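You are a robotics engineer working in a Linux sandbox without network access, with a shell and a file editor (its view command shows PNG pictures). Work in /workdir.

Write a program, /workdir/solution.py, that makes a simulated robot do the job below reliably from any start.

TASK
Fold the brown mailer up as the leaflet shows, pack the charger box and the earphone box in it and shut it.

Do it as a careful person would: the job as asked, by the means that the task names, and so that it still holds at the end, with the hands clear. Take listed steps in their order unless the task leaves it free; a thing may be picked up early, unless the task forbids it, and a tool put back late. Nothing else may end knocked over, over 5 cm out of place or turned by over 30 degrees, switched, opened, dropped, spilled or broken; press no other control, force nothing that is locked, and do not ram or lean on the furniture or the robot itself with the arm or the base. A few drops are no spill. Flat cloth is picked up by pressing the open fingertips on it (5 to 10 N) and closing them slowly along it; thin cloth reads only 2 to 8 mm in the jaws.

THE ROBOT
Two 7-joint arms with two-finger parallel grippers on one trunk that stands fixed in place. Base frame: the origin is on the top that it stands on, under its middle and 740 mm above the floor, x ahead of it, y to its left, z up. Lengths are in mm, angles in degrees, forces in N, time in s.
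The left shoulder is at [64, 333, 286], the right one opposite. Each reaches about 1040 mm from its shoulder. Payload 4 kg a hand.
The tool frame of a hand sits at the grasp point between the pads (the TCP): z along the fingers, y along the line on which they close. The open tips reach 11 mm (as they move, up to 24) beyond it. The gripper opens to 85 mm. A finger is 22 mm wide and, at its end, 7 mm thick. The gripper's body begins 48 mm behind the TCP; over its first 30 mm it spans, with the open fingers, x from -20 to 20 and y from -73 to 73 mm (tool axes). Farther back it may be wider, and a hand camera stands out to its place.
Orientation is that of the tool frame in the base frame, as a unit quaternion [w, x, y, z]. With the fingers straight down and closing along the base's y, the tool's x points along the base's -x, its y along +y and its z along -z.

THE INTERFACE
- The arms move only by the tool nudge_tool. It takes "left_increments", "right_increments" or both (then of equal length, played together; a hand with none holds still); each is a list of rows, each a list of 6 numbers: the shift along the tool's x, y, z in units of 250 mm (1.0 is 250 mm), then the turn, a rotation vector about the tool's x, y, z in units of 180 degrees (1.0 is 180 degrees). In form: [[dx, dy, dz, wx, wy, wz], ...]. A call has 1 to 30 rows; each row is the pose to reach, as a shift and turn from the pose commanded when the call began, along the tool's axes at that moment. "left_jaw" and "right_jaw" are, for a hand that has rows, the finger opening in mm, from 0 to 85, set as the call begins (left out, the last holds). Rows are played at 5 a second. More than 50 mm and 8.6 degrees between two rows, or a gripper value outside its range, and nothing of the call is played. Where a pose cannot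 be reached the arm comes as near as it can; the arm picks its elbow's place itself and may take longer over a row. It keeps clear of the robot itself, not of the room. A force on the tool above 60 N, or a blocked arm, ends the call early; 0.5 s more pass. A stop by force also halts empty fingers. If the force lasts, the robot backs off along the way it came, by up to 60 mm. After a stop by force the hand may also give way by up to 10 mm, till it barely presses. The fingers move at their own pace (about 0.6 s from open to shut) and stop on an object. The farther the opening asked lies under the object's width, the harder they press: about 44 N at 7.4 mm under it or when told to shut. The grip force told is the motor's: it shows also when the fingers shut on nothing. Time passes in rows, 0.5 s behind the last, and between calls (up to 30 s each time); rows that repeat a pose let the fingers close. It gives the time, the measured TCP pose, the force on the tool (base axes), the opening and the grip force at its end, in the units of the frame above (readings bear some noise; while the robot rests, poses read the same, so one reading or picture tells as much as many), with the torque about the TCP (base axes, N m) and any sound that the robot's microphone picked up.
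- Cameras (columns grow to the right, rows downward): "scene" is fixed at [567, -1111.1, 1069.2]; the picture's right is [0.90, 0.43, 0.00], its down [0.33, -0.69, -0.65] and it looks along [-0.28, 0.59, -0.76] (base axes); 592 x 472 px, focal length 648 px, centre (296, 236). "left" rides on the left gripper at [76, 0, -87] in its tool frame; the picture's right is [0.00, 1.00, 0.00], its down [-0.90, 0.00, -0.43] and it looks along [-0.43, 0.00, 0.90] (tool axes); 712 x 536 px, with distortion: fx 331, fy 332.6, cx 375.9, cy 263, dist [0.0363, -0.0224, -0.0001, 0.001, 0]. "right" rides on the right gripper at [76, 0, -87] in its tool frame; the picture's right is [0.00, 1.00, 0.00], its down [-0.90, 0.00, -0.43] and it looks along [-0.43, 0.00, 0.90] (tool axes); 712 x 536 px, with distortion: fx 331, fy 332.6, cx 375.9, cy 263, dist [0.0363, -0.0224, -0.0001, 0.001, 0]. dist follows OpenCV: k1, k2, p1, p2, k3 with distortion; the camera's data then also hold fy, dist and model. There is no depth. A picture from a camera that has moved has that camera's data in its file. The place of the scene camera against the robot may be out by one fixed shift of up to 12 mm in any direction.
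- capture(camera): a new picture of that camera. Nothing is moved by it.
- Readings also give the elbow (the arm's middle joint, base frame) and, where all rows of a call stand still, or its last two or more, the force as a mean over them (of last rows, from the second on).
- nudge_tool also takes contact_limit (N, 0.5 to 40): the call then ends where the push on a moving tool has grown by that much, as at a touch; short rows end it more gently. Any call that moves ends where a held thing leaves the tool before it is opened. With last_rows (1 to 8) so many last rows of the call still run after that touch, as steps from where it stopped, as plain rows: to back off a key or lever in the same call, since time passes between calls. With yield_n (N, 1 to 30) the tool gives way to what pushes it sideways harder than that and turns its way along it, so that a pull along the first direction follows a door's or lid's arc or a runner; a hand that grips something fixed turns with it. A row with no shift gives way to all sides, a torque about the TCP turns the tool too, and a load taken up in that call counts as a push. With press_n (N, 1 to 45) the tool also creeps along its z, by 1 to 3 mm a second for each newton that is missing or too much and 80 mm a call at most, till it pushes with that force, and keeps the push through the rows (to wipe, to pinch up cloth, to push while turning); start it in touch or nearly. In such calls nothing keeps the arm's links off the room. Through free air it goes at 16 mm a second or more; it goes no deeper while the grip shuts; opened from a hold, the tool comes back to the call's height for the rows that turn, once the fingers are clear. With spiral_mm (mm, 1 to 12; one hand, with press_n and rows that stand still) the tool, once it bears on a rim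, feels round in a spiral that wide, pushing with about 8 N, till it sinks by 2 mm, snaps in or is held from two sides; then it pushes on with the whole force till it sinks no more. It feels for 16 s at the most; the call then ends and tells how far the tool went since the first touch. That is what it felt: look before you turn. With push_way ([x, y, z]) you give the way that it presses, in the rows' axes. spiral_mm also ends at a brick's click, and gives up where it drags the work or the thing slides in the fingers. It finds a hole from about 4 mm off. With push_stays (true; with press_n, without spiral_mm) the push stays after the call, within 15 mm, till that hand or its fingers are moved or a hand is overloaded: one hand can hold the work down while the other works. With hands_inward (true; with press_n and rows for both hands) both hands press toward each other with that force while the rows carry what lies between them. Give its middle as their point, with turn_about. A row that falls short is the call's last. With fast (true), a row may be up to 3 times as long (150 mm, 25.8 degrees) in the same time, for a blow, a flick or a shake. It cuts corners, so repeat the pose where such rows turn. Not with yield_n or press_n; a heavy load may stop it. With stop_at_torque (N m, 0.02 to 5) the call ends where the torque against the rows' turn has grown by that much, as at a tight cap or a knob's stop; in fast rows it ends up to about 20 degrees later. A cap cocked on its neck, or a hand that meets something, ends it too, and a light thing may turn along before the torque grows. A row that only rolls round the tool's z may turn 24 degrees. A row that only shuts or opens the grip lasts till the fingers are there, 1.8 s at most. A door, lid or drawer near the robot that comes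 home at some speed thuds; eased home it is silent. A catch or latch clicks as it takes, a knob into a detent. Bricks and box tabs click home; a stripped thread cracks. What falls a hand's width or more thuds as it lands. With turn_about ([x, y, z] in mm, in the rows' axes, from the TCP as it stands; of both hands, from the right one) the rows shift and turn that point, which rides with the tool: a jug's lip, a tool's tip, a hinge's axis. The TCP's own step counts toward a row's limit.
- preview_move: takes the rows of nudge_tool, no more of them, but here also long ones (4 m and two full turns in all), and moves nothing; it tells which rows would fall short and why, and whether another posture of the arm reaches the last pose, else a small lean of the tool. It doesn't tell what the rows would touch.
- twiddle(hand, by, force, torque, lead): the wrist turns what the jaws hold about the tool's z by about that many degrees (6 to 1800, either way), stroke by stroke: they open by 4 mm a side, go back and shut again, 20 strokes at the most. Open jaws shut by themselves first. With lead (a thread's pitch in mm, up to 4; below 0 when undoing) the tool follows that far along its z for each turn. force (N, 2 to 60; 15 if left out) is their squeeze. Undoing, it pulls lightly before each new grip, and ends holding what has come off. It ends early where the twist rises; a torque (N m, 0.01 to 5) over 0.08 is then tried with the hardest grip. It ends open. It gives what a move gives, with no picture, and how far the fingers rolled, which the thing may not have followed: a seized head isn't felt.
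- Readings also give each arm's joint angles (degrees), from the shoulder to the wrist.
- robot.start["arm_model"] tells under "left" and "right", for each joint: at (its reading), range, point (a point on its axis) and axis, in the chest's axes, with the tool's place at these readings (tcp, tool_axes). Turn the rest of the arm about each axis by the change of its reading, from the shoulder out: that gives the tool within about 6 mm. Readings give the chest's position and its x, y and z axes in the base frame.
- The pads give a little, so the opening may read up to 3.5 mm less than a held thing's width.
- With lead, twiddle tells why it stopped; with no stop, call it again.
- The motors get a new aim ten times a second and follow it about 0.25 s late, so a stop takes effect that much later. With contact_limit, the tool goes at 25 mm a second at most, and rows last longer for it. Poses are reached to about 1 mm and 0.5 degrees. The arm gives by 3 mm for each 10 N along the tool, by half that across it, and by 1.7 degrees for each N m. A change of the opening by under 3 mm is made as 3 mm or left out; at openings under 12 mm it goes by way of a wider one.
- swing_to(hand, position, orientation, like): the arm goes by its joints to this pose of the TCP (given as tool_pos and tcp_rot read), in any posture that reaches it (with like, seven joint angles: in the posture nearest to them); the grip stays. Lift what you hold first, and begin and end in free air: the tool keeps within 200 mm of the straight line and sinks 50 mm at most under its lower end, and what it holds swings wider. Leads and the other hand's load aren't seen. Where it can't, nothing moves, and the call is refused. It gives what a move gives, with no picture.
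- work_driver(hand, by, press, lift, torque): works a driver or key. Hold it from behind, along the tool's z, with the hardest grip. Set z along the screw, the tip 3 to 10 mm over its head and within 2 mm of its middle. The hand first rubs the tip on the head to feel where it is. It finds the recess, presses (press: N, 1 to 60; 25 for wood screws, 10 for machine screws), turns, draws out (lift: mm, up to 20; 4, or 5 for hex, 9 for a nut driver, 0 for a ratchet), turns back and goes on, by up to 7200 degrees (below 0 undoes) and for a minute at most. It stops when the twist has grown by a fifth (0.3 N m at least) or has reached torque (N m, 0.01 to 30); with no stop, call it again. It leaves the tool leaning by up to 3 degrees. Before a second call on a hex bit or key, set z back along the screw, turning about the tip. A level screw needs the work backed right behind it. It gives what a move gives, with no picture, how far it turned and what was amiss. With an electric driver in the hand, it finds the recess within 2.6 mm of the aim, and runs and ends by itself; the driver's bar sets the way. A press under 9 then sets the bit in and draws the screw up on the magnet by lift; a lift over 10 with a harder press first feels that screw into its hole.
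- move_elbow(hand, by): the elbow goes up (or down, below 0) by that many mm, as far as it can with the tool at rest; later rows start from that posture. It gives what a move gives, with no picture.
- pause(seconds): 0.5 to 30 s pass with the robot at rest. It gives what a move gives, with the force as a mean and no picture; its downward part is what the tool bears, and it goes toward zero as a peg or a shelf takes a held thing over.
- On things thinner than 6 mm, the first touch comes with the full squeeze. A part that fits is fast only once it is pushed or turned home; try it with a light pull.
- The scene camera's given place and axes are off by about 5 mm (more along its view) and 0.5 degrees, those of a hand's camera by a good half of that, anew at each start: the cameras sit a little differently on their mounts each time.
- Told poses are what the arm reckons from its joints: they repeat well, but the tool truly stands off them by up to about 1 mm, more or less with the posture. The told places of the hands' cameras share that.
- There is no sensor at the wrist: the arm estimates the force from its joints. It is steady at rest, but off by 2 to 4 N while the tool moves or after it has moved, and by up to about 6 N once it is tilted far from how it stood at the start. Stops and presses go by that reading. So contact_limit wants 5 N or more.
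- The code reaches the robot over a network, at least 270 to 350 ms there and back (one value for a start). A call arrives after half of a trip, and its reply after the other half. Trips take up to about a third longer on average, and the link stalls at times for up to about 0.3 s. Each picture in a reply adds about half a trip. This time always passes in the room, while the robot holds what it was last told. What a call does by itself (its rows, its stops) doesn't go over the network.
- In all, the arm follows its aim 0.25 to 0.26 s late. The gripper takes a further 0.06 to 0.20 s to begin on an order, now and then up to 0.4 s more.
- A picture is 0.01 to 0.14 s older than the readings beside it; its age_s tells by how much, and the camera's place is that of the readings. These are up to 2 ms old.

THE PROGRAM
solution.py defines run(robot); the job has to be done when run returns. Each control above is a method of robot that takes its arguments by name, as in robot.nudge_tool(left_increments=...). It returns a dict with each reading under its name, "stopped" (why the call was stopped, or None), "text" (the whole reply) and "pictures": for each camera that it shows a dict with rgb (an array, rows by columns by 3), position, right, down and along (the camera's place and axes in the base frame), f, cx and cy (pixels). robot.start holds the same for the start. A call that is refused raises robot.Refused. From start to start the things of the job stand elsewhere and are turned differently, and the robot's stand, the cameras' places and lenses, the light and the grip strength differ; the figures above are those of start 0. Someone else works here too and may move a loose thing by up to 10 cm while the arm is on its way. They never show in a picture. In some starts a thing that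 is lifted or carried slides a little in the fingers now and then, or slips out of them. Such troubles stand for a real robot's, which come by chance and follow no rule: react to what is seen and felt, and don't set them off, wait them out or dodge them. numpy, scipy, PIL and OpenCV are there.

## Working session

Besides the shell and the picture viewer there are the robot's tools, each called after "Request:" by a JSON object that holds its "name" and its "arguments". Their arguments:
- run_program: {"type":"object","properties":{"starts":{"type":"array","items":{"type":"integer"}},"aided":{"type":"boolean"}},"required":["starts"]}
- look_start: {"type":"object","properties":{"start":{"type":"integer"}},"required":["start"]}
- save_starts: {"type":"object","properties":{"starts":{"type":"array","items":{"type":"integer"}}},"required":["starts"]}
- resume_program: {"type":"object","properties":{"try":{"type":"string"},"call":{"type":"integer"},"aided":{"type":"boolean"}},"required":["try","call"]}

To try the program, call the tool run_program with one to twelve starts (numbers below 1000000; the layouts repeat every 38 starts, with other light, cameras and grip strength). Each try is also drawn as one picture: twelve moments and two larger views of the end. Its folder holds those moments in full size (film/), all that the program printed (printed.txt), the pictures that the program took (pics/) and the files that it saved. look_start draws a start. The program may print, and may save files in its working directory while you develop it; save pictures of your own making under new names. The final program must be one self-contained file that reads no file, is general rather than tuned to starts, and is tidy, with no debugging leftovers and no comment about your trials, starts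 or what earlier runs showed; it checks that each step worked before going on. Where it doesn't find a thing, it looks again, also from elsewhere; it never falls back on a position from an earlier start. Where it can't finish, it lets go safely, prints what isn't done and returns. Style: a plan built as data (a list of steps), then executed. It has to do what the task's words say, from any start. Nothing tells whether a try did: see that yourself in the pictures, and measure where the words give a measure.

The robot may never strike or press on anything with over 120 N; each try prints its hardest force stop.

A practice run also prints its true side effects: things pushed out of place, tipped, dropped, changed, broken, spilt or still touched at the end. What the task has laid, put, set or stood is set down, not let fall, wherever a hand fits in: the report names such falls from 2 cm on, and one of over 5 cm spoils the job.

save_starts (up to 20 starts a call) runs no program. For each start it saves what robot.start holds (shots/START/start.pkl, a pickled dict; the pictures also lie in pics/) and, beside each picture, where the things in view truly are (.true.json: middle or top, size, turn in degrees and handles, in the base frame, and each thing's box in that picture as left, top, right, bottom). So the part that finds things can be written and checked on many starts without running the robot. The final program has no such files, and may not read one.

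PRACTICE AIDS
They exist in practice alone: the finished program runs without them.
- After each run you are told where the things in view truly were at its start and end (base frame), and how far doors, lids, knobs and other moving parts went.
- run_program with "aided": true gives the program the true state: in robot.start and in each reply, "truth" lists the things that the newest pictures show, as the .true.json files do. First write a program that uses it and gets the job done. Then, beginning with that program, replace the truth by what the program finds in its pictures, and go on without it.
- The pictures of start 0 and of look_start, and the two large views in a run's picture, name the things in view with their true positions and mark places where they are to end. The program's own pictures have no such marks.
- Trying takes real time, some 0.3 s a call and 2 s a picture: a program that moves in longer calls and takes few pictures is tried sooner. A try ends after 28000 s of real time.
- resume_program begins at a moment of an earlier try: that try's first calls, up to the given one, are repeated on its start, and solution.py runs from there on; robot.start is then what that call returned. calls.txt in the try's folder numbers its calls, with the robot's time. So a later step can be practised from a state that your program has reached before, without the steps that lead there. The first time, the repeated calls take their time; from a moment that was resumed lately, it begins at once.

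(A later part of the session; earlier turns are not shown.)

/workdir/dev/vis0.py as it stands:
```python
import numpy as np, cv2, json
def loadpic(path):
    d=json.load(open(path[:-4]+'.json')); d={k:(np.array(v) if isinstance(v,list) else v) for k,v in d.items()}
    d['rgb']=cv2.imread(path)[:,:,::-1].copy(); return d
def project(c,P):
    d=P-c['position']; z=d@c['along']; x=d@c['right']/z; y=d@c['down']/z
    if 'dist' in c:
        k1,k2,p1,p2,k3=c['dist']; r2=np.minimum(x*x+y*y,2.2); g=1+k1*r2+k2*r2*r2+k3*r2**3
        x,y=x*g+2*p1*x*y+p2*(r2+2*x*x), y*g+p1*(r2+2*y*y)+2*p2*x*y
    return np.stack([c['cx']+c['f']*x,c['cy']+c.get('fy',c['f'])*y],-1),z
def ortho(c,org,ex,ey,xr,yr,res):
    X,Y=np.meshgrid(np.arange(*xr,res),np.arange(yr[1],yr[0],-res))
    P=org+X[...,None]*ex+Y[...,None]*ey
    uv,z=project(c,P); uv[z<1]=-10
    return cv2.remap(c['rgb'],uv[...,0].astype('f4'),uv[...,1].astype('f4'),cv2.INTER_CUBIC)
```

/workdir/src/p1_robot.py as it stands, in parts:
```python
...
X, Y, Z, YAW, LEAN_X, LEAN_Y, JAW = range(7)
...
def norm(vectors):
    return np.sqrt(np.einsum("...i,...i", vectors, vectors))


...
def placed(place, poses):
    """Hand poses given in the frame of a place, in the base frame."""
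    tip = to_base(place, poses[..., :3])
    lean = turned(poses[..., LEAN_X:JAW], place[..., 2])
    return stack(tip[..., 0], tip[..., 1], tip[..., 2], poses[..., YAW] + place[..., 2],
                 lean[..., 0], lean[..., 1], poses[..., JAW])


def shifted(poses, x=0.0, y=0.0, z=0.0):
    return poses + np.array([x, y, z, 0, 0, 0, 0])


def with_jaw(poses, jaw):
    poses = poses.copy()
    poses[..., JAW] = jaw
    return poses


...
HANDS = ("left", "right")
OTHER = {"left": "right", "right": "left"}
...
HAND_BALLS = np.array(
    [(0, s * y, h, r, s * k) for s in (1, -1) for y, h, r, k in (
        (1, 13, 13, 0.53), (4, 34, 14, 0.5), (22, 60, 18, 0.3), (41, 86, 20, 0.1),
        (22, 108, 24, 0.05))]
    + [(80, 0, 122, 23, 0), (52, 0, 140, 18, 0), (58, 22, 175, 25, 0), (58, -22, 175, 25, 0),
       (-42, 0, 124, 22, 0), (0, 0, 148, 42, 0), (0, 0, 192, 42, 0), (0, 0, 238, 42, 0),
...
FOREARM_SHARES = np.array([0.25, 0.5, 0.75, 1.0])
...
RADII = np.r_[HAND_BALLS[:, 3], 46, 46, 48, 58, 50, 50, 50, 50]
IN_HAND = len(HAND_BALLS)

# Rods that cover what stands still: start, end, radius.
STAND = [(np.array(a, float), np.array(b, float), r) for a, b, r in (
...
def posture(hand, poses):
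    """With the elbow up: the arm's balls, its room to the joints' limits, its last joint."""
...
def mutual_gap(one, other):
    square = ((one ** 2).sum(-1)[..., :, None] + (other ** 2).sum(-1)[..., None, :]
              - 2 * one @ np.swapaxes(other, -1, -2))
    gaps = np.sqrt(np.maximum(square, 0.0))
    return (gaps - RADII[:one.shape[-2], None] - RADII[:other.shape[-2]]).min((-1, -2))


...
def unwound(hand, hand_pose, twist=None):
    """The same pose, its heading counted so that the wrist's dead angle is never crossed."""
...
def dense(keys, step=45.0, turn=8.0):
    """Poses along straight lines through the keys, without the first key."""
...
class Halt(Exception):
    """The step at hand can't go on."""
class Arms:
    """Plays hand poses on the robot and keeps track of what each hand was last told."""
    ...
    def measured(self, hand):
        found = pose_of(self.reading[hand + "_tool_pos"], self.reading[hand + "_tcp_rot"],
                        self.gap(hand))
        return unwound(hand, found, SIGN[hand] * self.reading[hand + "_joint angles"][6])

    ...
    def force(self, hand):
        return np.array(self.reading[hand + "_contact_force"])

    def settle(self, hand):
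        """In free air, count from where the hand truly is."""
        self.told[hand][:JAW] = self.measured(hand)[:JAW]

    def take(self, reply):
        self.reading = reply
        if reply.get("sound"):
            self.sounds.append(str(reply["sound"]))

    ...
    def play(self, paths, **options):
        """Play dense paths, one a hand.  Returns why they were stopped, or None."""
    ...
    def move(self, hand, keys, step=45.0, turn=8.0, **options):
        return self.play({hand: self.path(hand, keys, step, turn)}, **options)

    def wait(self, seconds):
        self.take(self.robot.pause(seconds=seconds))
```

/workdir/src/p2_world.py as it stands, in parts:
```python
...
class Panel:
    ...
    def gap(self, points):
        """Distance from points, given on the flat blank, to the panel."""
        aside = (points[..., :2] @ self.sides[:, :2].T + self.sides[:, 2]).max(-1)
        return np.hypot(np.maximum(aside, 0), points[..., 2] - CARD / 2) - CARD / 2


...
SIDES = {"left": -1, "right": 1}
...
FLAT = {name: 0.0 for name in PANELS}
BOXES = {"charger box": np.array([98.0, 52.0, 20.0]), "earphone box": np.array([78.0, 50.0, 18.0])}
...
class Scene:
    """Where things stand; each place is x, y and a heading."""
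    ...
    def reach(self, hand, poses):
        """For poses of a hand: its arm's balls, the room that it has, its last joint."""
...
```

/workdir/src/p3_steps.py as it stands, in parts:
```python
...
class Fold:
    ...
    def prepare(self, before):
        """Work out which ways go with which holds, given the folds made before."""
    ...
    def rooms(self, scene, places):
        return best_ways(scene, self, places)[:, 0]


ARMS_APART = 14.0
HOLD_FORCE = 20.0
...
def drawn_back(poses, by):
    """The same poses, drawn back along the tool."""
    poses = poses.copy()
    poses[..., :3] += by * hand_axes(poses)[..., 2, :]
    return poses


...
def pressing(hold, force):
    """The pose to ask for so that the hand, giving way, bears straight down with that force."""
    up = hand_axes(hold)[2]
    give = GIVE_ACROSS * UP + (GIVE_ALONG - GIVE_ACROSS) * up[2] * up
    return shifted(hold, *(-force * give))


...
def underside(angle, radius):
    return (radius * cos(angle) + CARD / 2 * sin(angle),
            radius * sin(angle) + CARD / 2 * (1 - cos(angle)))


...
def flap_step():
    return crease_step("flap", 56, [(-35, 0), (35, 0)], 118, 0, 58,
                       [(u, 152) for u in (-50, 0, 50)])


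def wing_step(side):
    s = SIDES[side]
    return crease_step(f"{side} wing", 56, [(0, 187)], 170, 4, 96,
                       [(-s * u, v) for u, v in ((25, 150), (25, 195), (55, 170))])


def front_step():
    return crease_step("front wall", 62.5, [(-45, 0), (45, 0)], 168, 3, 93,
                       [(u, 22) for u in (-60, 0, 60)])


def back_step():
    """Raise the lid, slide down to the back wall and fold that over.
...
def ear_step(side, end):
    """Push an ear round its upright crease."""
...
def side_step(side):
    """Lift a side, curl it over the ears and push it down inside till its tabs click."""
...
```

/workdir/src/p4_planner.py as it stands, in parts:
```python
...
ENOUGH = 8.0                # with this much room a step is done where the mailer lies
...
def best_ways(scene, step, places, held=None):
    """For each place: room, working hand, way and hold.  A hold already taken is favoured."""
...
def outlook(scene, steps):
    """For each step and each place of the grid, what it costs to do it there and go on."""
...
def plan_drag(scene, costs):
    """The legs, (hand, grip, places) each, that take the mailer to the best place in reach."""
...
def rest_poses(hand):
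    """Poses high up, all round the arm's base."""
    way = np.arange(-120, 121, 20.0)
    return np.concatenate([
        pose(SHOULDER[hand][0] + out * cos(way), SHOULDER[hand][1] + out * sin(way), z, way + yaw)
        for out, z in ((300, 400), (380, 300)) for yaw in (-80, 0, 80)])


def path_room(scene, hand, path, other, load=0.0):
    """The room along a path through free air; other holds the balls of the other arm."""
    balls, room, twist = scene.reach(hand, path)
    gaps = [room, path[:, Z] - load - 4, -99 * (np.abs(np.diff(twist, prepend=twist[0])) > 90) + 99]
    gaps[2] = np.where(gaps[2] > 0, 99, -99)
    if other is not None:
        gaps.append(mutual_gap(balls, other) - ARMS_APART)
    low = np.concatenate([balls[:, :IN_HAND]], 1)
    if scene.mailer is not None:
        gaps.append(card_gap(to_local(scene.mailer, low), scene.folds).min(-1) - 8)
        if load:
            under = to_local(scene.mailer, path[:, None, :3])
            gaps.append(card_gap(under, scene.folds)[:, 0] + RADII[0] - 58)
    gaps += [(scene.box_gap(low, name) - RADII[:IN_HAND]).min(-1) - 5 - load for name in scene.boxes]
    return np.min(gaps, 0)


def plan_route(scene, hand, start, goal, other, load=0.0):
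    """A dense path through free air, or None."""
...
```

View /workdir/start0/pics/000_scene.png

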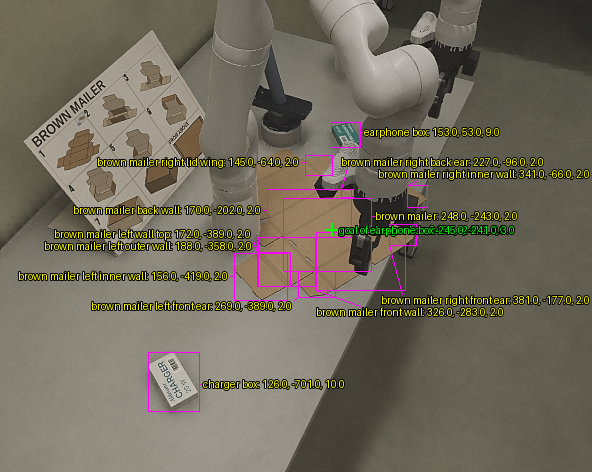

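```bash
cd /workdir; cat dev/lay2.py; python3 - <<'E'
import json,glob
t=json.load(open(sorted(glob.glob('shots/6/pics/*scene.true.json'))[0]))
for x in (t if isinstance(t,list) else t.get('things',t)): print(x)
E
ls runs | tail -8; ls shots/6 shots/6/pics; cat dev/e7.py
```

```text
import sys; sys.path.insert(0,'dev')
from vis0 import *
import pickle,glob
def truth(s):
    o={}
    for f in glob.glob(f'shots/{s}/pics/*.true.json'):
        for t in json.load(open(f))['things']: o[t['name']]=t
    return o
H=[(0,-119),(123,-117),(145,-102),(145,-59),(161,-57),(232,-52),(232,52),(161,57),(145,59),(145,102),(123,117),(87,119),(117,136),(143,171),(143,203),(87,222),(84,285),(0,285)]
OUT=np.array(H+[(-a,b) for a,b in H[::-1]],float)
def R2(a): a=np.radians(a); return np.array([[np.cos(a),-np.sin(a)],[np.sin(a),np.cos(a)]])
if __name__=='__main__':
  T=[]
  for s in range(38):
    d=pickle.load(open(f'shots/{s}/start.pkl','rb'))
    res=5.5
    im=ortho(d['pictures']['scene'],np.zeros(3),np.array([0,-1.,0]),np.array([1.,0,0]),(-800,800),(-400,800),res)
    im=cv2.convertScaleAbs(im[:,:,::-1],alpha=1.3)
    px=lambda x,y:(int((800-y)/res),int((800-x)/res))
    for x,y in((60,330),(60,-330),(0,0)): cv2.circle(im,px(x,y),8,(0,0,255),1)
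    for x in (200,400): cv2.line(im,px(x,30),px(x,-30),(255,0,0))
    t=truth(s)
    for n,col in(('brown mailer',(0,255,255)),('charger box',(255,0,255)),('earphone box',(255,0,255)),('mailer leaflet',(0,255,0))):
        if n not in t: print(s,'no',n); continue
        o=t[n]; P=OUT if n=='brown mailer' else np.array([(-1,-1),(1,-1),(1,1),(-1,1)])*np.array(o['size'][:2])/2
        P=P@R2(o['yaw']).T+o['centre'][:2]
        cv2.polylines(im,[np.array([px(*p) for p in P])],True,col)
    cv2.putText(im,str(s),(3,15),0,.55,(0,255,255),2); T.append(im)
    print(s,*['%s %d,%d,%d'%(n[:4],*t[n]['centre'][:2],t[n]['yaw']) for n in('brown mailer','mailer leaflet','charger box','earphone box') if n in t])
  T+=[T[0]*0]*4
  cv2.imwrite('/tmp/a.png',np.vstack([np.hstack(T[i*6:i*6+6]) for i in range(7)]))
{'name': 'brown mailer', 'centre': [224.0, 64.0, 2.0], 'size': [196.0, 113.0, 3.0], 'yaw': 57.0, 'tilt': 0, 'foot_top_z': [0.0, 3.0], 'box': [250, 266, 363, 321]}
{'name': 'charger box', 'centre': [18.0, -229.0, 10.0], 'size': [98.0, 52.0, 20.0], 'yaw': 14.0, 'tilt': 0, 'foot_top_z': [0.0, 20.0], 'box': [103, 303, 149, 343]}
{'name': 'brown mailer inside', 'top': [221.0, 67.0, 3.0], 'size': [152.0, 86.0], 'yaw': 57.0}
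{'name': 'earphone box', 'centre': [182.0, 334.0, 9.0], 'size': [78.0, 50.0, 18.0], 'yaw': 122.0, 'tilt': 0, 'foot_top_z': [0.0, 18.0], 'box': [352, 212, 375, 238]}
{'name': 'brown mailer right inner wall', 'centre': [332.0, 231.0, 2.0], 'handles': [[345.0, 251.0, 2.0]], 'moves': 'turns', 'axis': [0.84, -0.54, 0.0], 'pivot': [315.0, 205.0, 2.0], 'now': 0.0, 'shut_open': [90.0, 0.0], 'box': [373, 257, 422, 292]}
{'name': 'brown mailer right wall top', 'centre': [314.0, 203.0, 2.0], 'moves': 'turns', 'axis': [0.84, -0.54, 0.0], 'pivot': [312.0, 200.0, 2.0], 'now': 0.0, 'shut_open': [90.0, 0.0], 'box': [370, 261, 395, 293]}
{'name': 'brown mailer right outer wall', 'centre': [295.0, 173.0, 2.0], 'moves': 'turns', 'axis': [0.84, -0.54, 0.0], 'pivot': [277.0, 147.0, 2.0], 'now': -0.0, 'shut_open': [90.0, 0.0], 'box': [341, 260, 393, 300]}
{'name': 'brown mailer front wall', 'centre': [297.0, 17.0, 2.0], 'moves': 'turns', 'axis': [-0.54, -0.84, 0.0], 'pivot': [271.0, 34.0, 2.0], 'now': 0.0, 'shut_open': [90.0, 0.0], 'box': [267, 299, 375, 342]}
{'name': 'brown mailer right front ear', 'centre': [362.0, 118.0, 2.0], 'handles': [[369.0, 136.0, 2.0]], 'moves': 'turns', 'axis': [0.84, -0.54, 0.0], 'pivot': [350.0, 96.0, 2.0], 'now': -0.0, 'shut_open': [90.0, 0.0], 'box': [362, 295, 396, 319]}
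{'name': 'brown mailer right back ear', 'centre': [216.0, 212.0, 2.0], 'handles': [[230.0, 226.0, 2.0]], 'moves': 'turns', 'axis': [0.84, -0.54, 0.0], 'pivot': [201.0, 192.0, 2.0], 'now': 0.0, 'shut_open': [90.0, 0.0], 'box': [330, 249, 361, 266]}
{'name': 'brown mailer left front ear', 'centre': [231.0, -83.0, 2.0], 'handles': [[217.0, -98.0, 2.0]], 'moves': 'turns', 'axis': [-0.84, 0.54, 0.0], 'pivot': [247.0, -64.0, 2.0], 'now': -0.0, 'shut_open': [90.0, 0.0], 'box': [241, 321, 276, 344]}
{'name': 'brown mailer left outer wall', 'centre': [153.0, -45.0, 2.0], 'moves': 'turns', 'axis': [-0.84, 0.54, 0.0], 'pivot': [170.0, -18.0, 2.0], 'now': -0.0, 'shut_open': [90.0, 0.0], 'box': [218, 284, 265, 328]}
{'name': 'brown mailer right lid wing', 'centre': [137.0, 252.0, 2.0], 'handles': [[140.0, 277.0, 2.0]], 'moves': 'turns', 'axis': [0.84, -0.54, 0.0], 'pivot': [126.0, 231.0, 2.0], 'now': 0.0, 'shut_open': [90.0, 0.0], 'box': [309, 226, 340, 251]}
{'name': 'brown mailer left wall top', 'centre': [134.0, -74.0, 2.0], 'moves': 'turns', 'axis': [-0.84, 0.54, 0.0], 'pivot': [136.0, -71.0, 2.0], 'now': 0.0, 'shut_open': [90.0, 0.0], 'box': [216, 291, 232, 328]}
{'name': 'brown mailer back wall', 'centre': [150.0, 112.0, 2.0], 'moves': 'turns', 'axis': [0.54, 0.84, 0.0], 'pivot': [176.0, 95.0, 2.0], 'now': -0.0, 'shut_open': [90.0, 0.0], 'box': [243, 250, 340, 284]}
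{'name': 'brown mailer left inner wall', 'centre': [115.0, -103.0, 2.0], 'handles': [[103.0, -122.0, 2.0]], 'moves': 'turns', 'axis': [-0.84, 0.54, 0.0], 'pivot': [132.0, -77.0, 2.0], 'now': 0.0, 'shut_open': [90.0, 0.0], 'box': [185, 292, 228, 334]}
008_start18
009_start18
010_start3
011_start3
012_start13
012_start2
012_start24
012_start6
shots/6:
pics
start.pkl

shots/6/pics:
000_left.json
000_left.png
000_left.true.json
000_right.json
000_right.png
000_right.true.json
000_scene.json
000_scene.png
000_scene.true.json

import pickle,time
def run(robot):
    a=Arms(robot); t0=time.time()
    def both(l,name):
        r=l*np.array([1,-1,1,-1,1,-1,1])
        st=a.play({'left':a.path('left',l),'right':a.path('right',r)})
        for h in HANDS:
            m=a.measured(h); b,room,j7=posture(h,m)
            print(name,h,st,'err',np.round(m-a.told[h],1)[:6],'q',a.reading[h+'_joint angles'],'j7 %.0f room %.0f'%(j7,room),'elb %.0f'%norm(b[IN_HAND+3]-a.reading[h+'_elbow']),file=log)
            a.settle(h)
            robot.capture(camera=h)
    log=open('log.txt','w')
    a.play({h:a.path(h,[shifted(a.told[h],z=330-a.told[h][Z]+60)]) for h in HANDS})
    both(pose(330,170,400,-90,0,0,85),'V0')
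    both(pose(360,170,470,0,25,180,85),'V1')
    both(pose(280,480,470,50,25,230,85),'V2')
    robot.capture(camera='scene')
    print('t',a.reading['time_s'],time.time()-t0,time.time()%10000)
```

```bash
cd /workdir; head -c 2500 runs/012_start2/calls.txt; echo; cat runs/012_start2/log.txt; grep -rhi "short\|reach" runs/*/printed.txt runs/*/log.txt runs/*/calls.txt 2>/dev/null | sort | uniq -c | sort -rn | head -10 | cut -c1-400; cat dev/e6.py | head -80
```

```text
1 1.6 s nudge_tool
2 6.1 s nudge_tool
3 10.1 s nudge_tool
4 10.6 s capture
5 11.2 s capture
6 14.7 s nudge_tool
7 15.1 s capture
8 15.7 s capture
9 17.9 s nudge_tool
10 18.2 s capture
11 18.8 s capture
12 19.4 s capture

V0 left None err [-0.5 -0.7 -0.3 -0.4 -0.1 -0.1] q [32.4, 0.0, 1.7, 85.1, 0.1, 94.8, 59.8] j7 59 room 38 elb 5
V0 right None err [-0.3  0.1  0.1  0.2  0.  -0.2] q [45.8, -0.5, 15.5, 85.5, -0.1, 94.8, 59.9] j7 -60 room 38 elb 6
V1 left None err [0.3 0.3 0.4 0.7 0.  0.1] q [33.2, -10.9, -8.2, 87.1, 14.7, 84.7, -41.1] j7 -44 room 57 elb 11
V1 right None err [ 0.1 -0.7 -0.2 -0.1 -0.2  0.3] q [45.3, -11.0, 0.1, 87.6, 17.8, 85.5, -43.9] j7 44 room 57 elb 5
V2 left stopped in row 6 (right hand): the force on the tool passed its limit at 65 N (the readings are from after the stop); the commanded pose is now the measured one err [0. 0. 0. 0. 0. 0.] q [23.6, -21.1, 3.2, 92.5, 17.7, 92.6, -45.0] j7 -43 room 37 elb 20
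V2 right stopped in row 6 (right hand): the force on the tool passed its limit at 65 N (the readings are from after the stop); the commanded pose is now the measured one err [0. 0. 0. 0. 0. 0.] q [37.0, -20.6, -3.7, 95.2, 22.9, 95.6, -56.4] j7 60 room 33 elb 15
      1 right hand would fall short: row 2 (row 2: joint 4, 7 at its end (1 is at the shoulder); short by 867.0 mm and 0.0 degrees; no clear posture reaches the last pose from here; it does with the tool turned by [0.0, 15.0, 0.0] degrees about the base axes)
      1 left hand out of reach, approached as far as the arm can: row 1 (row 1: joint 6, 7 at its end (1 is at the shoulder); short by 20.0 mm and 7.0 degrees)
def run(robot):
    b=Bot(robot)
    def camat(pos,tgt,up):
        a=np.array(tgt,float)-pos; a/=np.linalg.norm(a); r=np.cross(a,up); r/=np.linalg.norm(r); d=np.cross(a,r)
        R=np.c_[r,d,a]@np.array([[0,1,0],[-.903,0,-.43],[-.43,0,.903]])
        R=Rot.from_matrix(R).as_matrix()
        return (np.array(pos)-R@[76,0,-87],R)
    out={}
    b.go({'left':[((500,300,350),tool(180)),((500,300,350),tool(-90)),((500,300,350),tool(-90,50,90))],'right':[((440,-136,250),tool(90)),((500,-300,250),tool(0)),((500,-300,250),tool(-90))]},jaw={'left':85,'right':0})
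    b.go({'left':camat(np.array([500,60,400.]),(500,-300,330),[0,0,1])})
    print(b.last['left_joint angles'],b.last['right_joint angles'],b.meas('left'))
    for k,(yaw,jaw) in enumerate(((-90,0),(-90,60),(0,0))):
        b.go({'right':[((500,-300,250),tool(yaw))]*5},jaw={'right':jaw}); b.go({'right':[((500,-300,250),tool(yaw))]})
        out[k]=(b.meas('right'),robot.capture(camera='left')['pictures']['left'])
    pickle.dump(out,open('g.pkl','wb'))
```

```bash
cd /workdir; cat > src/p6_job.py <<'E'


# ---------------------------------------------------------------- doing the job

class Hands:
    """Moves the hands about the scene and holds the mailer."""

    def __init__(self, robot):
        self.arms, self.scene = Arms(robot), Scene()
        self.held = None    # the hand that holds the mailer, and its pose in the mailer's frame

    def holds(self, hand):
        return self.held is not None and self.held[0] == hand

    def body(self, hand):
        return posture(hand, self.arms.told[hand])[0]

    def route(self, hand, goal, load=0.0):
        return plan_route(self.scene, hand, self.arms.told[hand], goal, self.body(OTHER[hand]), load)

    def follow(self, hand, route):
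        stopped = self.arms.play({hand: route})
        if norm((self.arms.measured(hand) - self.arms.told[hand])[:3]) > 5:
            self.arms.settle(hand)
            stopped = stopped or "it fell short"
        if stopped:
            raise Halt(f"the {hand} hand didn't get through: {stopped}")
        if norm(self.body(hand)[ELBOW] - self.arms.reading[hand + "_elbow"]) > 60:
            self.arms.take(self.arms.robot.move_elbow(hand=hand, by=200))

    def make_room(self, hand, poses, always=False):
        """Take this hand out of the way of those poses of the other hand."""
        other = posture(OTHER[hand], np.reshape(poses, (-1, 7)))[0]
        if not always and mutual_gap(other, self.body(hand)).min() > 45:
            return
        rests = np.array([unwound(hand, key) for key in rest_poses(hand)])
        rests[:, JAW] = self.arms.told[hand][JAW]
        balls, room, _ = self.scene.reach(hand, rests)
        apart = mutual_gap(balls[:, None], other).min(-1)
        merit = (3 * np.minimum(room, 30) + np.minimum(apart, 200 if always else 90)
                 - 0.1 * norm((rests - self.arms.told[hand])[:, :4]))
        for index in [k for k in np.argsort(-merit) if room[k] > 5][:5]:
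            route = self.route(hand, rests[index])
            if route is not None:
                return self.follow(hand, route)

    def travel(self, hand, goal, load=0.0):
        """Go through free air; the other hand makes room if it is free to."""
        other, free = OTHER[hand], not self.holds(OTHER[hand])
        if free:
            self.make_room(other, goal)
        route = self.route(hand, goal, load)
        if route is None and free:
            self.make_room(other, dense([self.arms.told[hand], unwound(hand, goal)], 60, 30), True)
            route = self.route(hand, goal, load)
        if route is None:
            raise Halt(f"there is no clear way for the {hand} hand")
        self.follow(hand, route)

    def at(self, poses):
        return placed(self.scene.mailer, poses)

    def way_in(self, hold):
        """The poses that lead down to a hold; a pinch comes over its panel's edge."""
        if hold[JAW] == 0:
            return np.array([drawn_back(hold, 80), drawn_back(hold, 8)])
        name = "front wall" if hold[Y] < 0 else "flap"
        out, z = underside(self.scene.folds[name], 58)
        out *= np.sign(hold[Y])
        edge = shifted(drawn_back(hold, max(z - 8 - hold[Z], 1)), y=out)
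        return np.array([drawn_back(edge, 42), edge, hold])

    def take_hold(self, hand, hold):
        if self.holds(hand) and norm(self.held[1] - hold) < 1:
            return
        self.let_go()
        way = self.at(self.way_in(hold))
        self.make_room(OTHER[hand], way)
        self.travel(hand, way[0])
        self.held = hand, hold
        self.arms.move(hand, way[1:], 15)
        if hold[JAW] > 0:
            self.arms.move(hand, with_jaw(way[-1], 0))
            good = 0.5 < self.arms.gap(hand) < 8
        else:
            free = self.arms.force(hand)
            self.arms.move(hand, self.at(pressing(hold, HOLD_FORCE)), 3)
            good = 8 < (self.arms.force(hand) - free)[2] < 45
        if not good:
            raise Halt(f"the {hand} hand didn't get hold of the mailer")

    def let_go(self):
        if self.held is None:
            return
        (hand, hold), self.held = self.held, None
        here = self.arms.told[hand]
        if hold[JAW] > 0:
            self.arms.move(hand, with_jaw(here, hold[JAW]))
        way = self.at(self.way_in(hold))
        self.arms.move(hand, (way + (here - unwound(hand, self.at(hold))) * [1, 1, 0, 0, 0, 0, 0]
                              )[::-1], 20)

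    def drag(self, hand, grip, places):
        self.take_hold(hand, grip)
        path = with_jaw(placed(places, grip), 0)
        self.make_room(OTHER[hand], path)
        stopped = self.arms.move(hand, path)
        self.scene.mailer = places[-1]
        if stopped:
            raise Halt(f"the mailer didn't come along: {stopped}")

    def work(self, hand, strokes):
        self.travel(hand, self.at(strokes[0].keys[0]))
        for stroke in strokes:
            stopped = self.arms.move(hand, self.at(stroke.keys), stroke.step)
            if stopped:
                raise Halt(f"the {hand} hand was stopped: {stopped}")
            if stroke.dwell:
                self.arms.wait(stroke.dwell)
E
python3 - <<'E'
import re
p='/workdir/src/p1_robot.py'; s=open(p).read()
s=s.replace("IN_HAND = len(HAND_BALLS)\n","IN_HAND = len(HAND_BALLS)\nELBOW = IN_HAND + len(FOREARM_SHARES) - 1\n")
open(p,'w').write(s)
p='/workdir/src/p4_planner.py'; s=open(p).read()
s=s.replace("""    gaps = [room, path[:, Z] - load - 4, -99 * (np.abs(np.diff(twist, prepend=twist[0])) > 90) + 99]
    gaps[2] = np.where(gaps[2] > 0, 99, -99)
    if other is not None:
        gaps.append(mutual_gap(balls, other) - ARMS_APART)
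    low = np.concatenate([balls[:, :IN_HAND]], 1)
""","""    smooth = np.abs(np.diff(twist, prepend=twist[0])) < 90
    gaps = [np.where(smooth, room, -99), path[:, Z] - load - 4,
            mutual_gap(balls, other) - ARMS_APART]
    low = balls[:, :IN_HAND]
""")
open(p,'w').write(s)
E
cat > dev/log.py <<'E'

# ---- dev logging
import time as _time
np.set_printoptions(precision=1, suppress=True, linewidth=220)
LOG=open('log.txt','w')
def log(*a): print(*a,file=LOG,flush=True)
SH={'right inner wall':'Ri','right wall top':'Rt','right outer wall':'Ro','right front ear':'Rfe','right back ear':'Rbe','right lid wing':'Rw','left inner wall':'Li','left wall top':'Lt','left outer wall':'Lo','left front ear':'Lfe','left back ear':'Lbe','left lid wing':'Lw','front wall':'F','back wall':'B','lid':'Lid','tuck flap':'T'}
def tstr(r):
    out=[]
    for x in sorted(r.get('truth',[]) or [],key=lambda x:SH.get(x['name'][13:],'')):
        n=x['name']
        if n=='brown mailer': out.append('M%d,%d,%d y%d t%d'%(*x['centre'],x['yaw'],x['tilt']))
        elif n[13:] in SH and abs(x['now'])>=1: out.append('%s=%d'%(SH[n[13:]],x['now']))
    return ' '.join(out)
class Spy:
    def __init__(s,r): s.r=r; s.start=r.start; s.Refused=r.Refused; s.n=0; s.truth=r.start.get('truth')
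    def __getattr__(s,name):
        f=getattr(s.r,name)
        def call(**k):
            r=f(**k); s.n+=1
            if r.get('truth'): s.truth=r['truth']
            if name in('nudge_tool','pause','move_elbow'):
                hs=[h for h in HANDS if h+'_increments' in k]
                fs=' '.join('%s[%d %d %d]'%(h[0],*r[h+'_contact_force']) for h in HANDS)
                extra=[l for l in r['text'].split('\n') if 'reach' in l or 'short' in l]
                log('  #%d %.0fs'%(s.n,r['time_s']),name[:5],''.join(h[0].upper()+str(len(k[h+'_increments']))+' g%.1f'%r[h+'_finger_gap'] for h in hs),fs,tstr(r),r['stopped'] or '',r.get('sound') or '',*extra)
            return r
        return call
E
cat > dev/a1.py <<'E'

W={6:((10,100,90.),(-250,150,90.)),24:((363,-259,-45.),(455,-26,-42.))}
def truth_look(J,robot):
    for cam in('scene',): robot.capture(camera=cam)
    t={x['name']:x for x in robot.truth}
    if 'brown mailer' in t:
        m=t['brown mailer']; J.scene.mailer=np.array([*m['centre'][:2],m['yaw']],float)
    for n in BOXES:
        if n in t: J.scene.boxes[n]=np.array([*t[n]['centre'][:2],t[n]['yaw']],float)
def run(robot):
    robot=Spy(robot); J=Hands(robot); sc=J.scene
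    t={x['name']:x for x in robot.truth}
    for n in BOXES:
        if n in t: sc.boxes[n]=np.array([*t[n]['centre'][:2],t[n]['yaw']],float)
    truth_look(J,robot)
    k=6 if sc.mailer[1]>0 else 24
    sc.table,sc.leaflet=map(np.array,W[k])
    f,fr=flap_step(),front_step()
    for s in(f,fr): s.prepare(FLAT)
    r=[s.rooms(sc,sc.mailer[None])[0] for s in(f,fr)]
    first=[front_step(),flap_step(),wing_step('left'),wing_step('right')] if r[1]>r[0] else [flap_step(),wing_step('left'),wing_step('right'),front_step()]
    steps=first+[back_step()]+[ear_step(s,e) for s in SIDES for e in('front','back')]+[side_step(s) for s in ('right','left')]
    f=FLAT
    for s in steps: s.prepare(f); f=s.after
    costs=outlook(sc,steps)
    for s in steps:
      try:
        log('==',s.name)
        b=best_ways(sc,s,sc.mailer[None],J.held)[0]
        if b[0]<ENOUGH and s is not steps[0]:
            for leg in plan_drag(sc,costs[s.name]):
                log(' drag',leg[0],leg[1],leg[2][-1]); J.drag(*leg)
            J.let_go(); truth_look(J,robot)
            b=best_ways(sc,s,sc.mailer[None],J.held)[0]
        hand=HANDS[int(b[1])]; way=s.ways[int(b[2])]; hold=s.holds[int(b[3])]
        log(' room',b[0],hand,'hold',hold,'way',way[1].keys[0])
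        J.take_hold(OTHER[hand],hold); truth_look(J,robot); log(' work')
        J.work(hand,way); sc.folds=s.after; truth_look(J,robot)
      except Halt as e:
        log('HALT',e); print('HALT',s.name,e); break
E
cat > dev/mk.sh <<'E'
#!/bin/bash
cd /workdir; cat src/p1_robot.py src/p2_world.py src/p3_steps.py src/p4_planner.py $(ls src/p5_*.py 2>/dev/null) src/p6_job.py dev/log.py "$@" > solution.py; python3 -m py_compile solution.py
E
chmod +x dev/mk.sh; dev/mk.sh dev/a1.py
```

```text
(no output)
```

Request:
{"name": "run_program", "arguments": {"starts": [6,24], "aided": true}}

```text
start 6: the program ran to its end; ended at 37 s after 5 calls; force stops 0; side effects: ml box is still touched; picture: runs/013_start6/film.png
truly, at the start (base frame, mm): brown mailer middle [224.0, 64.0, 2.0], turned 57.0 degrees; charger box middle [18.0, -229.0, 10.0], turned 14.0 degrees; brown mailer inside top [221.0, 67.0, 3.0], turned 57.0 degrees; earphone box middle [182.0, 334.0, 9.0], turned 122.0 degrees; brown mailer right inner wall middle [332.0, 231.0, 2.0], turned to 0.0 degrees (shut 90.0, open 0.0); brown mailer right wall top middle [314.0, 203.0, 2.0], turned to 0.0 degrees (shut 90.0, open 0.0); brown mailer right outer wall middle [295.0, 173.0, 2.0], turned to -0.0 degrees (shut 90.0, open 0.0); brown mailer front wall middle [297.0, 17.0, 2.0], turned to 0.0 degrees (shut 90.0, open 0.0); brown mailer right front ear middle [362.0, 118.0, 2.0], turned to -0.0 degrees (shut 90.0, open 0.0); brown mailer right back ear middle [216.0, 212.0, 2.0], turned to 0.0 degrees (shut 90.0, open 0.0); brown mailer left front ear middle [231.0, -83.0, 2.0], turned to -0.0 degrees (shut 90.0, open 0.0); brown mailer left outer wall middle [153.0,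 -45.0, 2.0], turned to -0.0 degrees (shut 90.0, open 0.0); brown mailer right lid wing middle [137.0, 252.0, 2.0], turned to 0.0 degrees (shut 90.0, open 0.0); brown mailer left wall top middle [134.0, -74.0, 2.0], turned to 0.0 degrees (shut 90.0, open 0.0); brown mailer back wall middle [150.0, 112.0, 2.0], turned to -0.0 degrees (shut 90.0, open 0.0); brown mailer left inner wall middle [115.0, -103.0, 2.0], turned to 0.0 degrees (shut 90.0, open 0.0)
truly, at the end (base frame, mm): brown mailer middle [224.0, 64.0, 2.0], turned 57.0 degrees; charger box middle [18.0, -229.0, 10.0], turned 14.0 degrees; brown mailer inside top [221.0, 67.0, 3.0], turned 57.0 degrees; earphone box middle [182.0, 334.0, 9.0], turned 122.0 degrees; brown mailer left outer wall middle [153.0, -45.0, 2.0], turned to 0.0 degrees (shut 90.0, open 0.0); brown mailer left back ear middle [86.0, 11.0, 2.0], turned to 0.0 degrees (shut 90.0, open 0.0); brown mailer back wall middle [150.0, 112.0, 2.0], turned to 0.0 degrees (shut 90.0, open 0.0); brown mailer left wall top middle [134.0, -74.0, 2.0], turned to -0.0 degrees (shut 90.0, open 0.0); brown mailer left front ear middle [231.0, -83.0, 2.0], turned to 0.0 degrees (shut 90.0, open 0.0); brown mailer front wall middle [297.0, 17.0, 2.0], turned to 0.0 degrees (shut 90.0, open 0.0); brown mailer left inner wall middle [115.0, -103.0, 2.0], turned to -0.0 degrees (shut 90.0, open 0.0); brown mailer left lid wing middle [17.0, 67.0, 2.0], turned to 0.0 degrees (shut 90.0, open 0.0); brown mailer lid middle [78.0, 159.0, 2.0], turned to -0.0 degrees (shut 90.0, open 0.0); brown mailer right outer wall middle [295.0, 173.0, 2.0], turned to 0.0 degrees (shut 90.0, open 0.0); brown mailer right back ear middle [216.0, 212.0, 2.0], turned to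 0.0 degrees (shut 90.0, open 0.0); brown mailer right front ear middle [362.0, 118.0, 2.0], turned to -0.0 degrees (shut 90.0, open 0.0)
truly, parts that move: brown mailer right inner wall turns from 90 (shut) to 0 (open) degrees: 0 at the start, 0 to 0 on the way, 0 at the end; brown mailer right wall top turns from 90 (shut) to 0 (open) degrees: 0 at the start, 0 to 0 on the way, 0 at the end; brown mailer right outer wall turns from 90 (shut) to 0 (open) degrees: -0 at the start, -0 to -0 on the way, 0 at the end; brown mailer front wall turns from 90 (shut) to 0 (open) degrees: 0 at the start, 0 to 0 on the way, 0 at the end; brown mailer right front ear turns from 90 (shut) to 0 (open) degrees: -0 at the start, -0 to -0 on the way, -0 at the end; brown mailer right back ear turns from 90 (shut) to 0 (open) degrees: 0 at the start, 0 to 0 on the way, 0 at the end; brown mailer left front ear turns from 90 (shut) to 0 (open) degrees: -0 at the start, -0 to -0 on the way, 0 at the end; brown mailer left outer wall turns from 90 (shut) to 0 (open) degrees: -0 at the start, -0 to -0 on the way, 0 at the end
HALT front wall there is no clear way for the left hand

start 24: the program ran to its end; ended at 71 s after 21 calls; force stops 0; side effects: none; picture: runs/013_start24/film.png
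truly, at the start (base frame, mm): brown mailer middle [256.0, -310.0, 2.0], turned -117.0 degrees; charger box middle [102.0, 70.0, 10.0], turned -137.0 degrees; brown mailer inside top [260.0, -311.0, 3.0], turned -117.0 degrees; earphone box middle [551.0, -562.0, 9.0], turned 72.0 degrees; mailer leaflet middle [455.0, -26.0, 133.0], turned -42.0 degrees; brown mailer right lid wing middle [362.0, -487.0, 2.0], turned to 0.0 degrees (shut 90.0, open 0.0); brown mailer tuck flap middle [485.0, -426.0, 2.0], turned to -0.0 degrees (shut 90.0, open 0.0); brown mailer right back ear middle [279.0, -456.0, 2.0], turned to 0.0 degrees (shut 90.0, open 0.0); brown mailer lid middle [412.0, -389.0, 2.0], turned to -0.0 degrees (shut 90.0, open 0.0); brown mailer left inner wall middle [346.0, -132.0, 2.0], turned to 0.0 degrees (shut 90.0, open 0.0); brown mailer back wall middle [335.0, -350.0, 2.0], turned to -0.0 degrees (shut 90.0, open 0.0); brown mailer left wall top middle [331.0, -163.0, 2.0], turned to 0.0 degrees (shut 90.0, open 0.0); brown mailer right inner wall middle [166.0, -487.0, 2.0], turned to 0.0 degrees (shut 90.0, open 0.0); brown mailer right wall top middle [181.0, -457.0, 2.0], turned to 0.0 degrees (shut 90.0, open 0.0); brown mailer left back ear middle [388.0, -242.0, 2.0], turned to 0.0 degrees (shut 90.0, open 0.0); brown mailer right outer wall middle [197.0, -426.0, 2.0], turned to -0.0 degrees (shut 90.0, open 0.0)
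truly, at the end (base frame, mm): brown mailer middle [255.0, -303.0, 2.0], turned -119.0 degrees; charger box middle [102.0, 70.0, 10.0], turned -137.0 degrees; brown mailer inside top [259.0, -305.0, 3.0], turned -119.0 degrees; earphone box middle [551.0, -562.0, 9.0], turned 72.0 degrees; brown mailer tuck flap middle [479.0, -430.0, 2.0], turned to 0.0 degrees (shut 90.0, open 0.0); brown mailer lid middle [407.0, -389.0, 2.0], turned to 0.0 degrees (shut 90.0, open 0.0); brown mailer left lid wing middle [462.0, -293.0, 2.0], turned to 0.3 degrees (shut 90.0, open 0.0); brown mailer right lid wing middle [353.0, -485.0, 2.0], turned to 0.2 degrees (shut 90.0, open 0.0); brown mailer back wall middle [332.0, -347.0, 2.0], turned to -0.0 degrees (shut 90.0, open 0.0); brown mailer left back ear middle [390.0, -241.0, 2.0], turned to 0.3 degrees (shut 90.0, open 0.0); brown mailer right back ear middle [272.0, -450.0, 2.0], turned to 0.0 degrees (shut 90.0, open 0.0); brown mailer left outer wall middle [319.0, -190.0, 2.0], turned to 0.0 degrees (shut 90.0, open 0.0); brown mailer right outer wall middle [191.0, -417.0, 2.0], turned to 0.0 degrees (shut 90.0, open 0.0); brown mailer left wall top middle [336.0, -160.0, 2.0], turned to -0.0 degrees (shut 90.0, open 0.0); brown mailer right wall top middle [174.0, -447.0, 2.0], turned to -0.0 degrees (shut 90.0, open 0.0); brown mailer left inner wall middle [353.0, -130.0, 2.0], turned to -0.0 degrees (shut 90.0, open 0.0)
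truly, parts that move: brown mailer right lid wing turns from 90 (shut) to 0 (open) degrees: 0 at the start, 0 to 0.2 on the way, 0.2 at the end; brown mailer tuck flap turns from 90 (shut) to 0 (open) degrees: -0 at the start, -0 to 0.9 on the way, 0 at the end; brown mailer right back ear turns from 90 (shut) to 0 (open) degrees: 0 at the start, 0 to 0 on the way, 0 at the end; brown mailer lid turns from 90 (shut) to 0 (open) degrees: -0 at the start, -0 to -0 on the way, 0 at the end; brown mailer left inner wall turns from 90 (shut) to 0 (open) degrees: 0 at the start, 0 to 0 on the way, -0 at the end; brown mailer back wall turns from 90 (shut) to 0 (open) degrees: -0 at the start, -0 to -0 on the way, -0 at the end; brown mailer left wall top turns from 90 (shut) to 0 (open) degrees: 0 at the start, 0 to 0 on the way, -0 at the end; brown mailer right inner wall turns from 90 (shut) to 0 (open) degrees: 0 at the start, 0 to 0 on the way, 0 at the end
HALT left wing the right hand didn't get hold of the mailer
```

```bash
cd /workdir; cat runs/013_start6/log.txt runs/013_start24/log.txt
```

```text
== front wall
 room 31.808949322826663 left hold [-60.  22.   3.  90.   0.   0.   0.] way [  45.  -139.     2.4  -90.    20.     0.     0. ]
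  #2 33s nudge R7 g0.0 l[0 0 0] r[0 0 0] M224,64,2 y57 t0  
  #3 34s nudge R5 g0.0 l[0 0 0] r[0 0 1] M224,64,2 y57 t0  
  #4 36s nudge R5 g0.0 l[0 0 0] r[-1 -4 16] M224,64,2 y57 t0  
 work
HALT there is no clear way for the left hand
== flap
 room 6.694819508556975 right hold [-50.  152.    8.5 270.   -0.  -30.    0. ] way [ 35.  304.9   0.   90.    0.    0.    0. ]
  #2 30s nudge L23 g0.0 l[2 -2 0] r[0 0 0] M256,-310,2 y-117 t0  
  #3 32s nudge L5 g0.0 l[1 0 1] r[0 0 0] M256,-310,2 y-117 t0  
  #4 34s nudge L6 g0.0 l[1 1 11] r[0 0 0] M256,-310,2 y-117 t0  
 work
  #6 39s nudge R19 g0.0 l[1 1 10] r[0 -1 0] M256,-310,2 y-117 t0  
  #7 40s nudge R1 g0.0 l[1 1 11] r[-1 -1 0] M256,-310,2 y-117 t0  
  #8 41s move_  l[1 1 10] r[-1 0 -1] M256,-310,2 y-117 t0   right hand out of reach, approached as far as the arm can: row 1
  #9 43s nudge R3 g0.0 l[1 1 11] r[0 -1 0] M256,-310,2 y-117 t0  
  #10 45s nudge R7 g0.0 l[1 1 11] r[4 -6 -1] M256,-309,2 y-117 t0  
  #11 48s nudge R8 g0.0 l[0 0 11] r[1 0 -2] M256,-307,2 y-118 t0  
  #12 50s nudge R9 g0.0 l[0 0 11] r[1 -1 -1] M256,-307,2 y-118 t0  
  #13 54s nudge R16 g0.0 l[0 0 10] r[0 0 -2] M255,-304,2 y-119 t0  
  #14 58s nudge R12 g0.0 l[0 0 10] r[0 0 -1] M255,-304,2 y-119 t0  
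== left wing
 drag right [  0.  228.9  32.  180.  -26.   -0.   34. ] [ 400. -320. -225.]
  #16 60s nudge L5 g0.0 l[1 -1 -1] r[0 0 0] M255,-303,2 y-119 t0  
  #17 63s nudge L10 g0.0 l[0 0 0] r[0 0 -1] M255,-303,2 y-119 t0  
  #18 66s nudge R12 g33.9 l[0 -1 0] r[0 -1 1] M255,-303,2 y-119 t0  
  #19 68s move_  l[0 -1 0] r[0 -2 0] M255,-303,2 y-119 t0   right hand out of reach, approached as far as the arm can: row 1
  #20 70s nudge R6 g33.9 l[0 -1 0] r[0 0 0] M255,-303,2 y-119 t0  
  #21 71s nudge R1 g0.0 l[0 -1 0] r[0 0 0] M255,-303,2 y-119 t0  
HALT the right hand didn't get hold of the mailer
```

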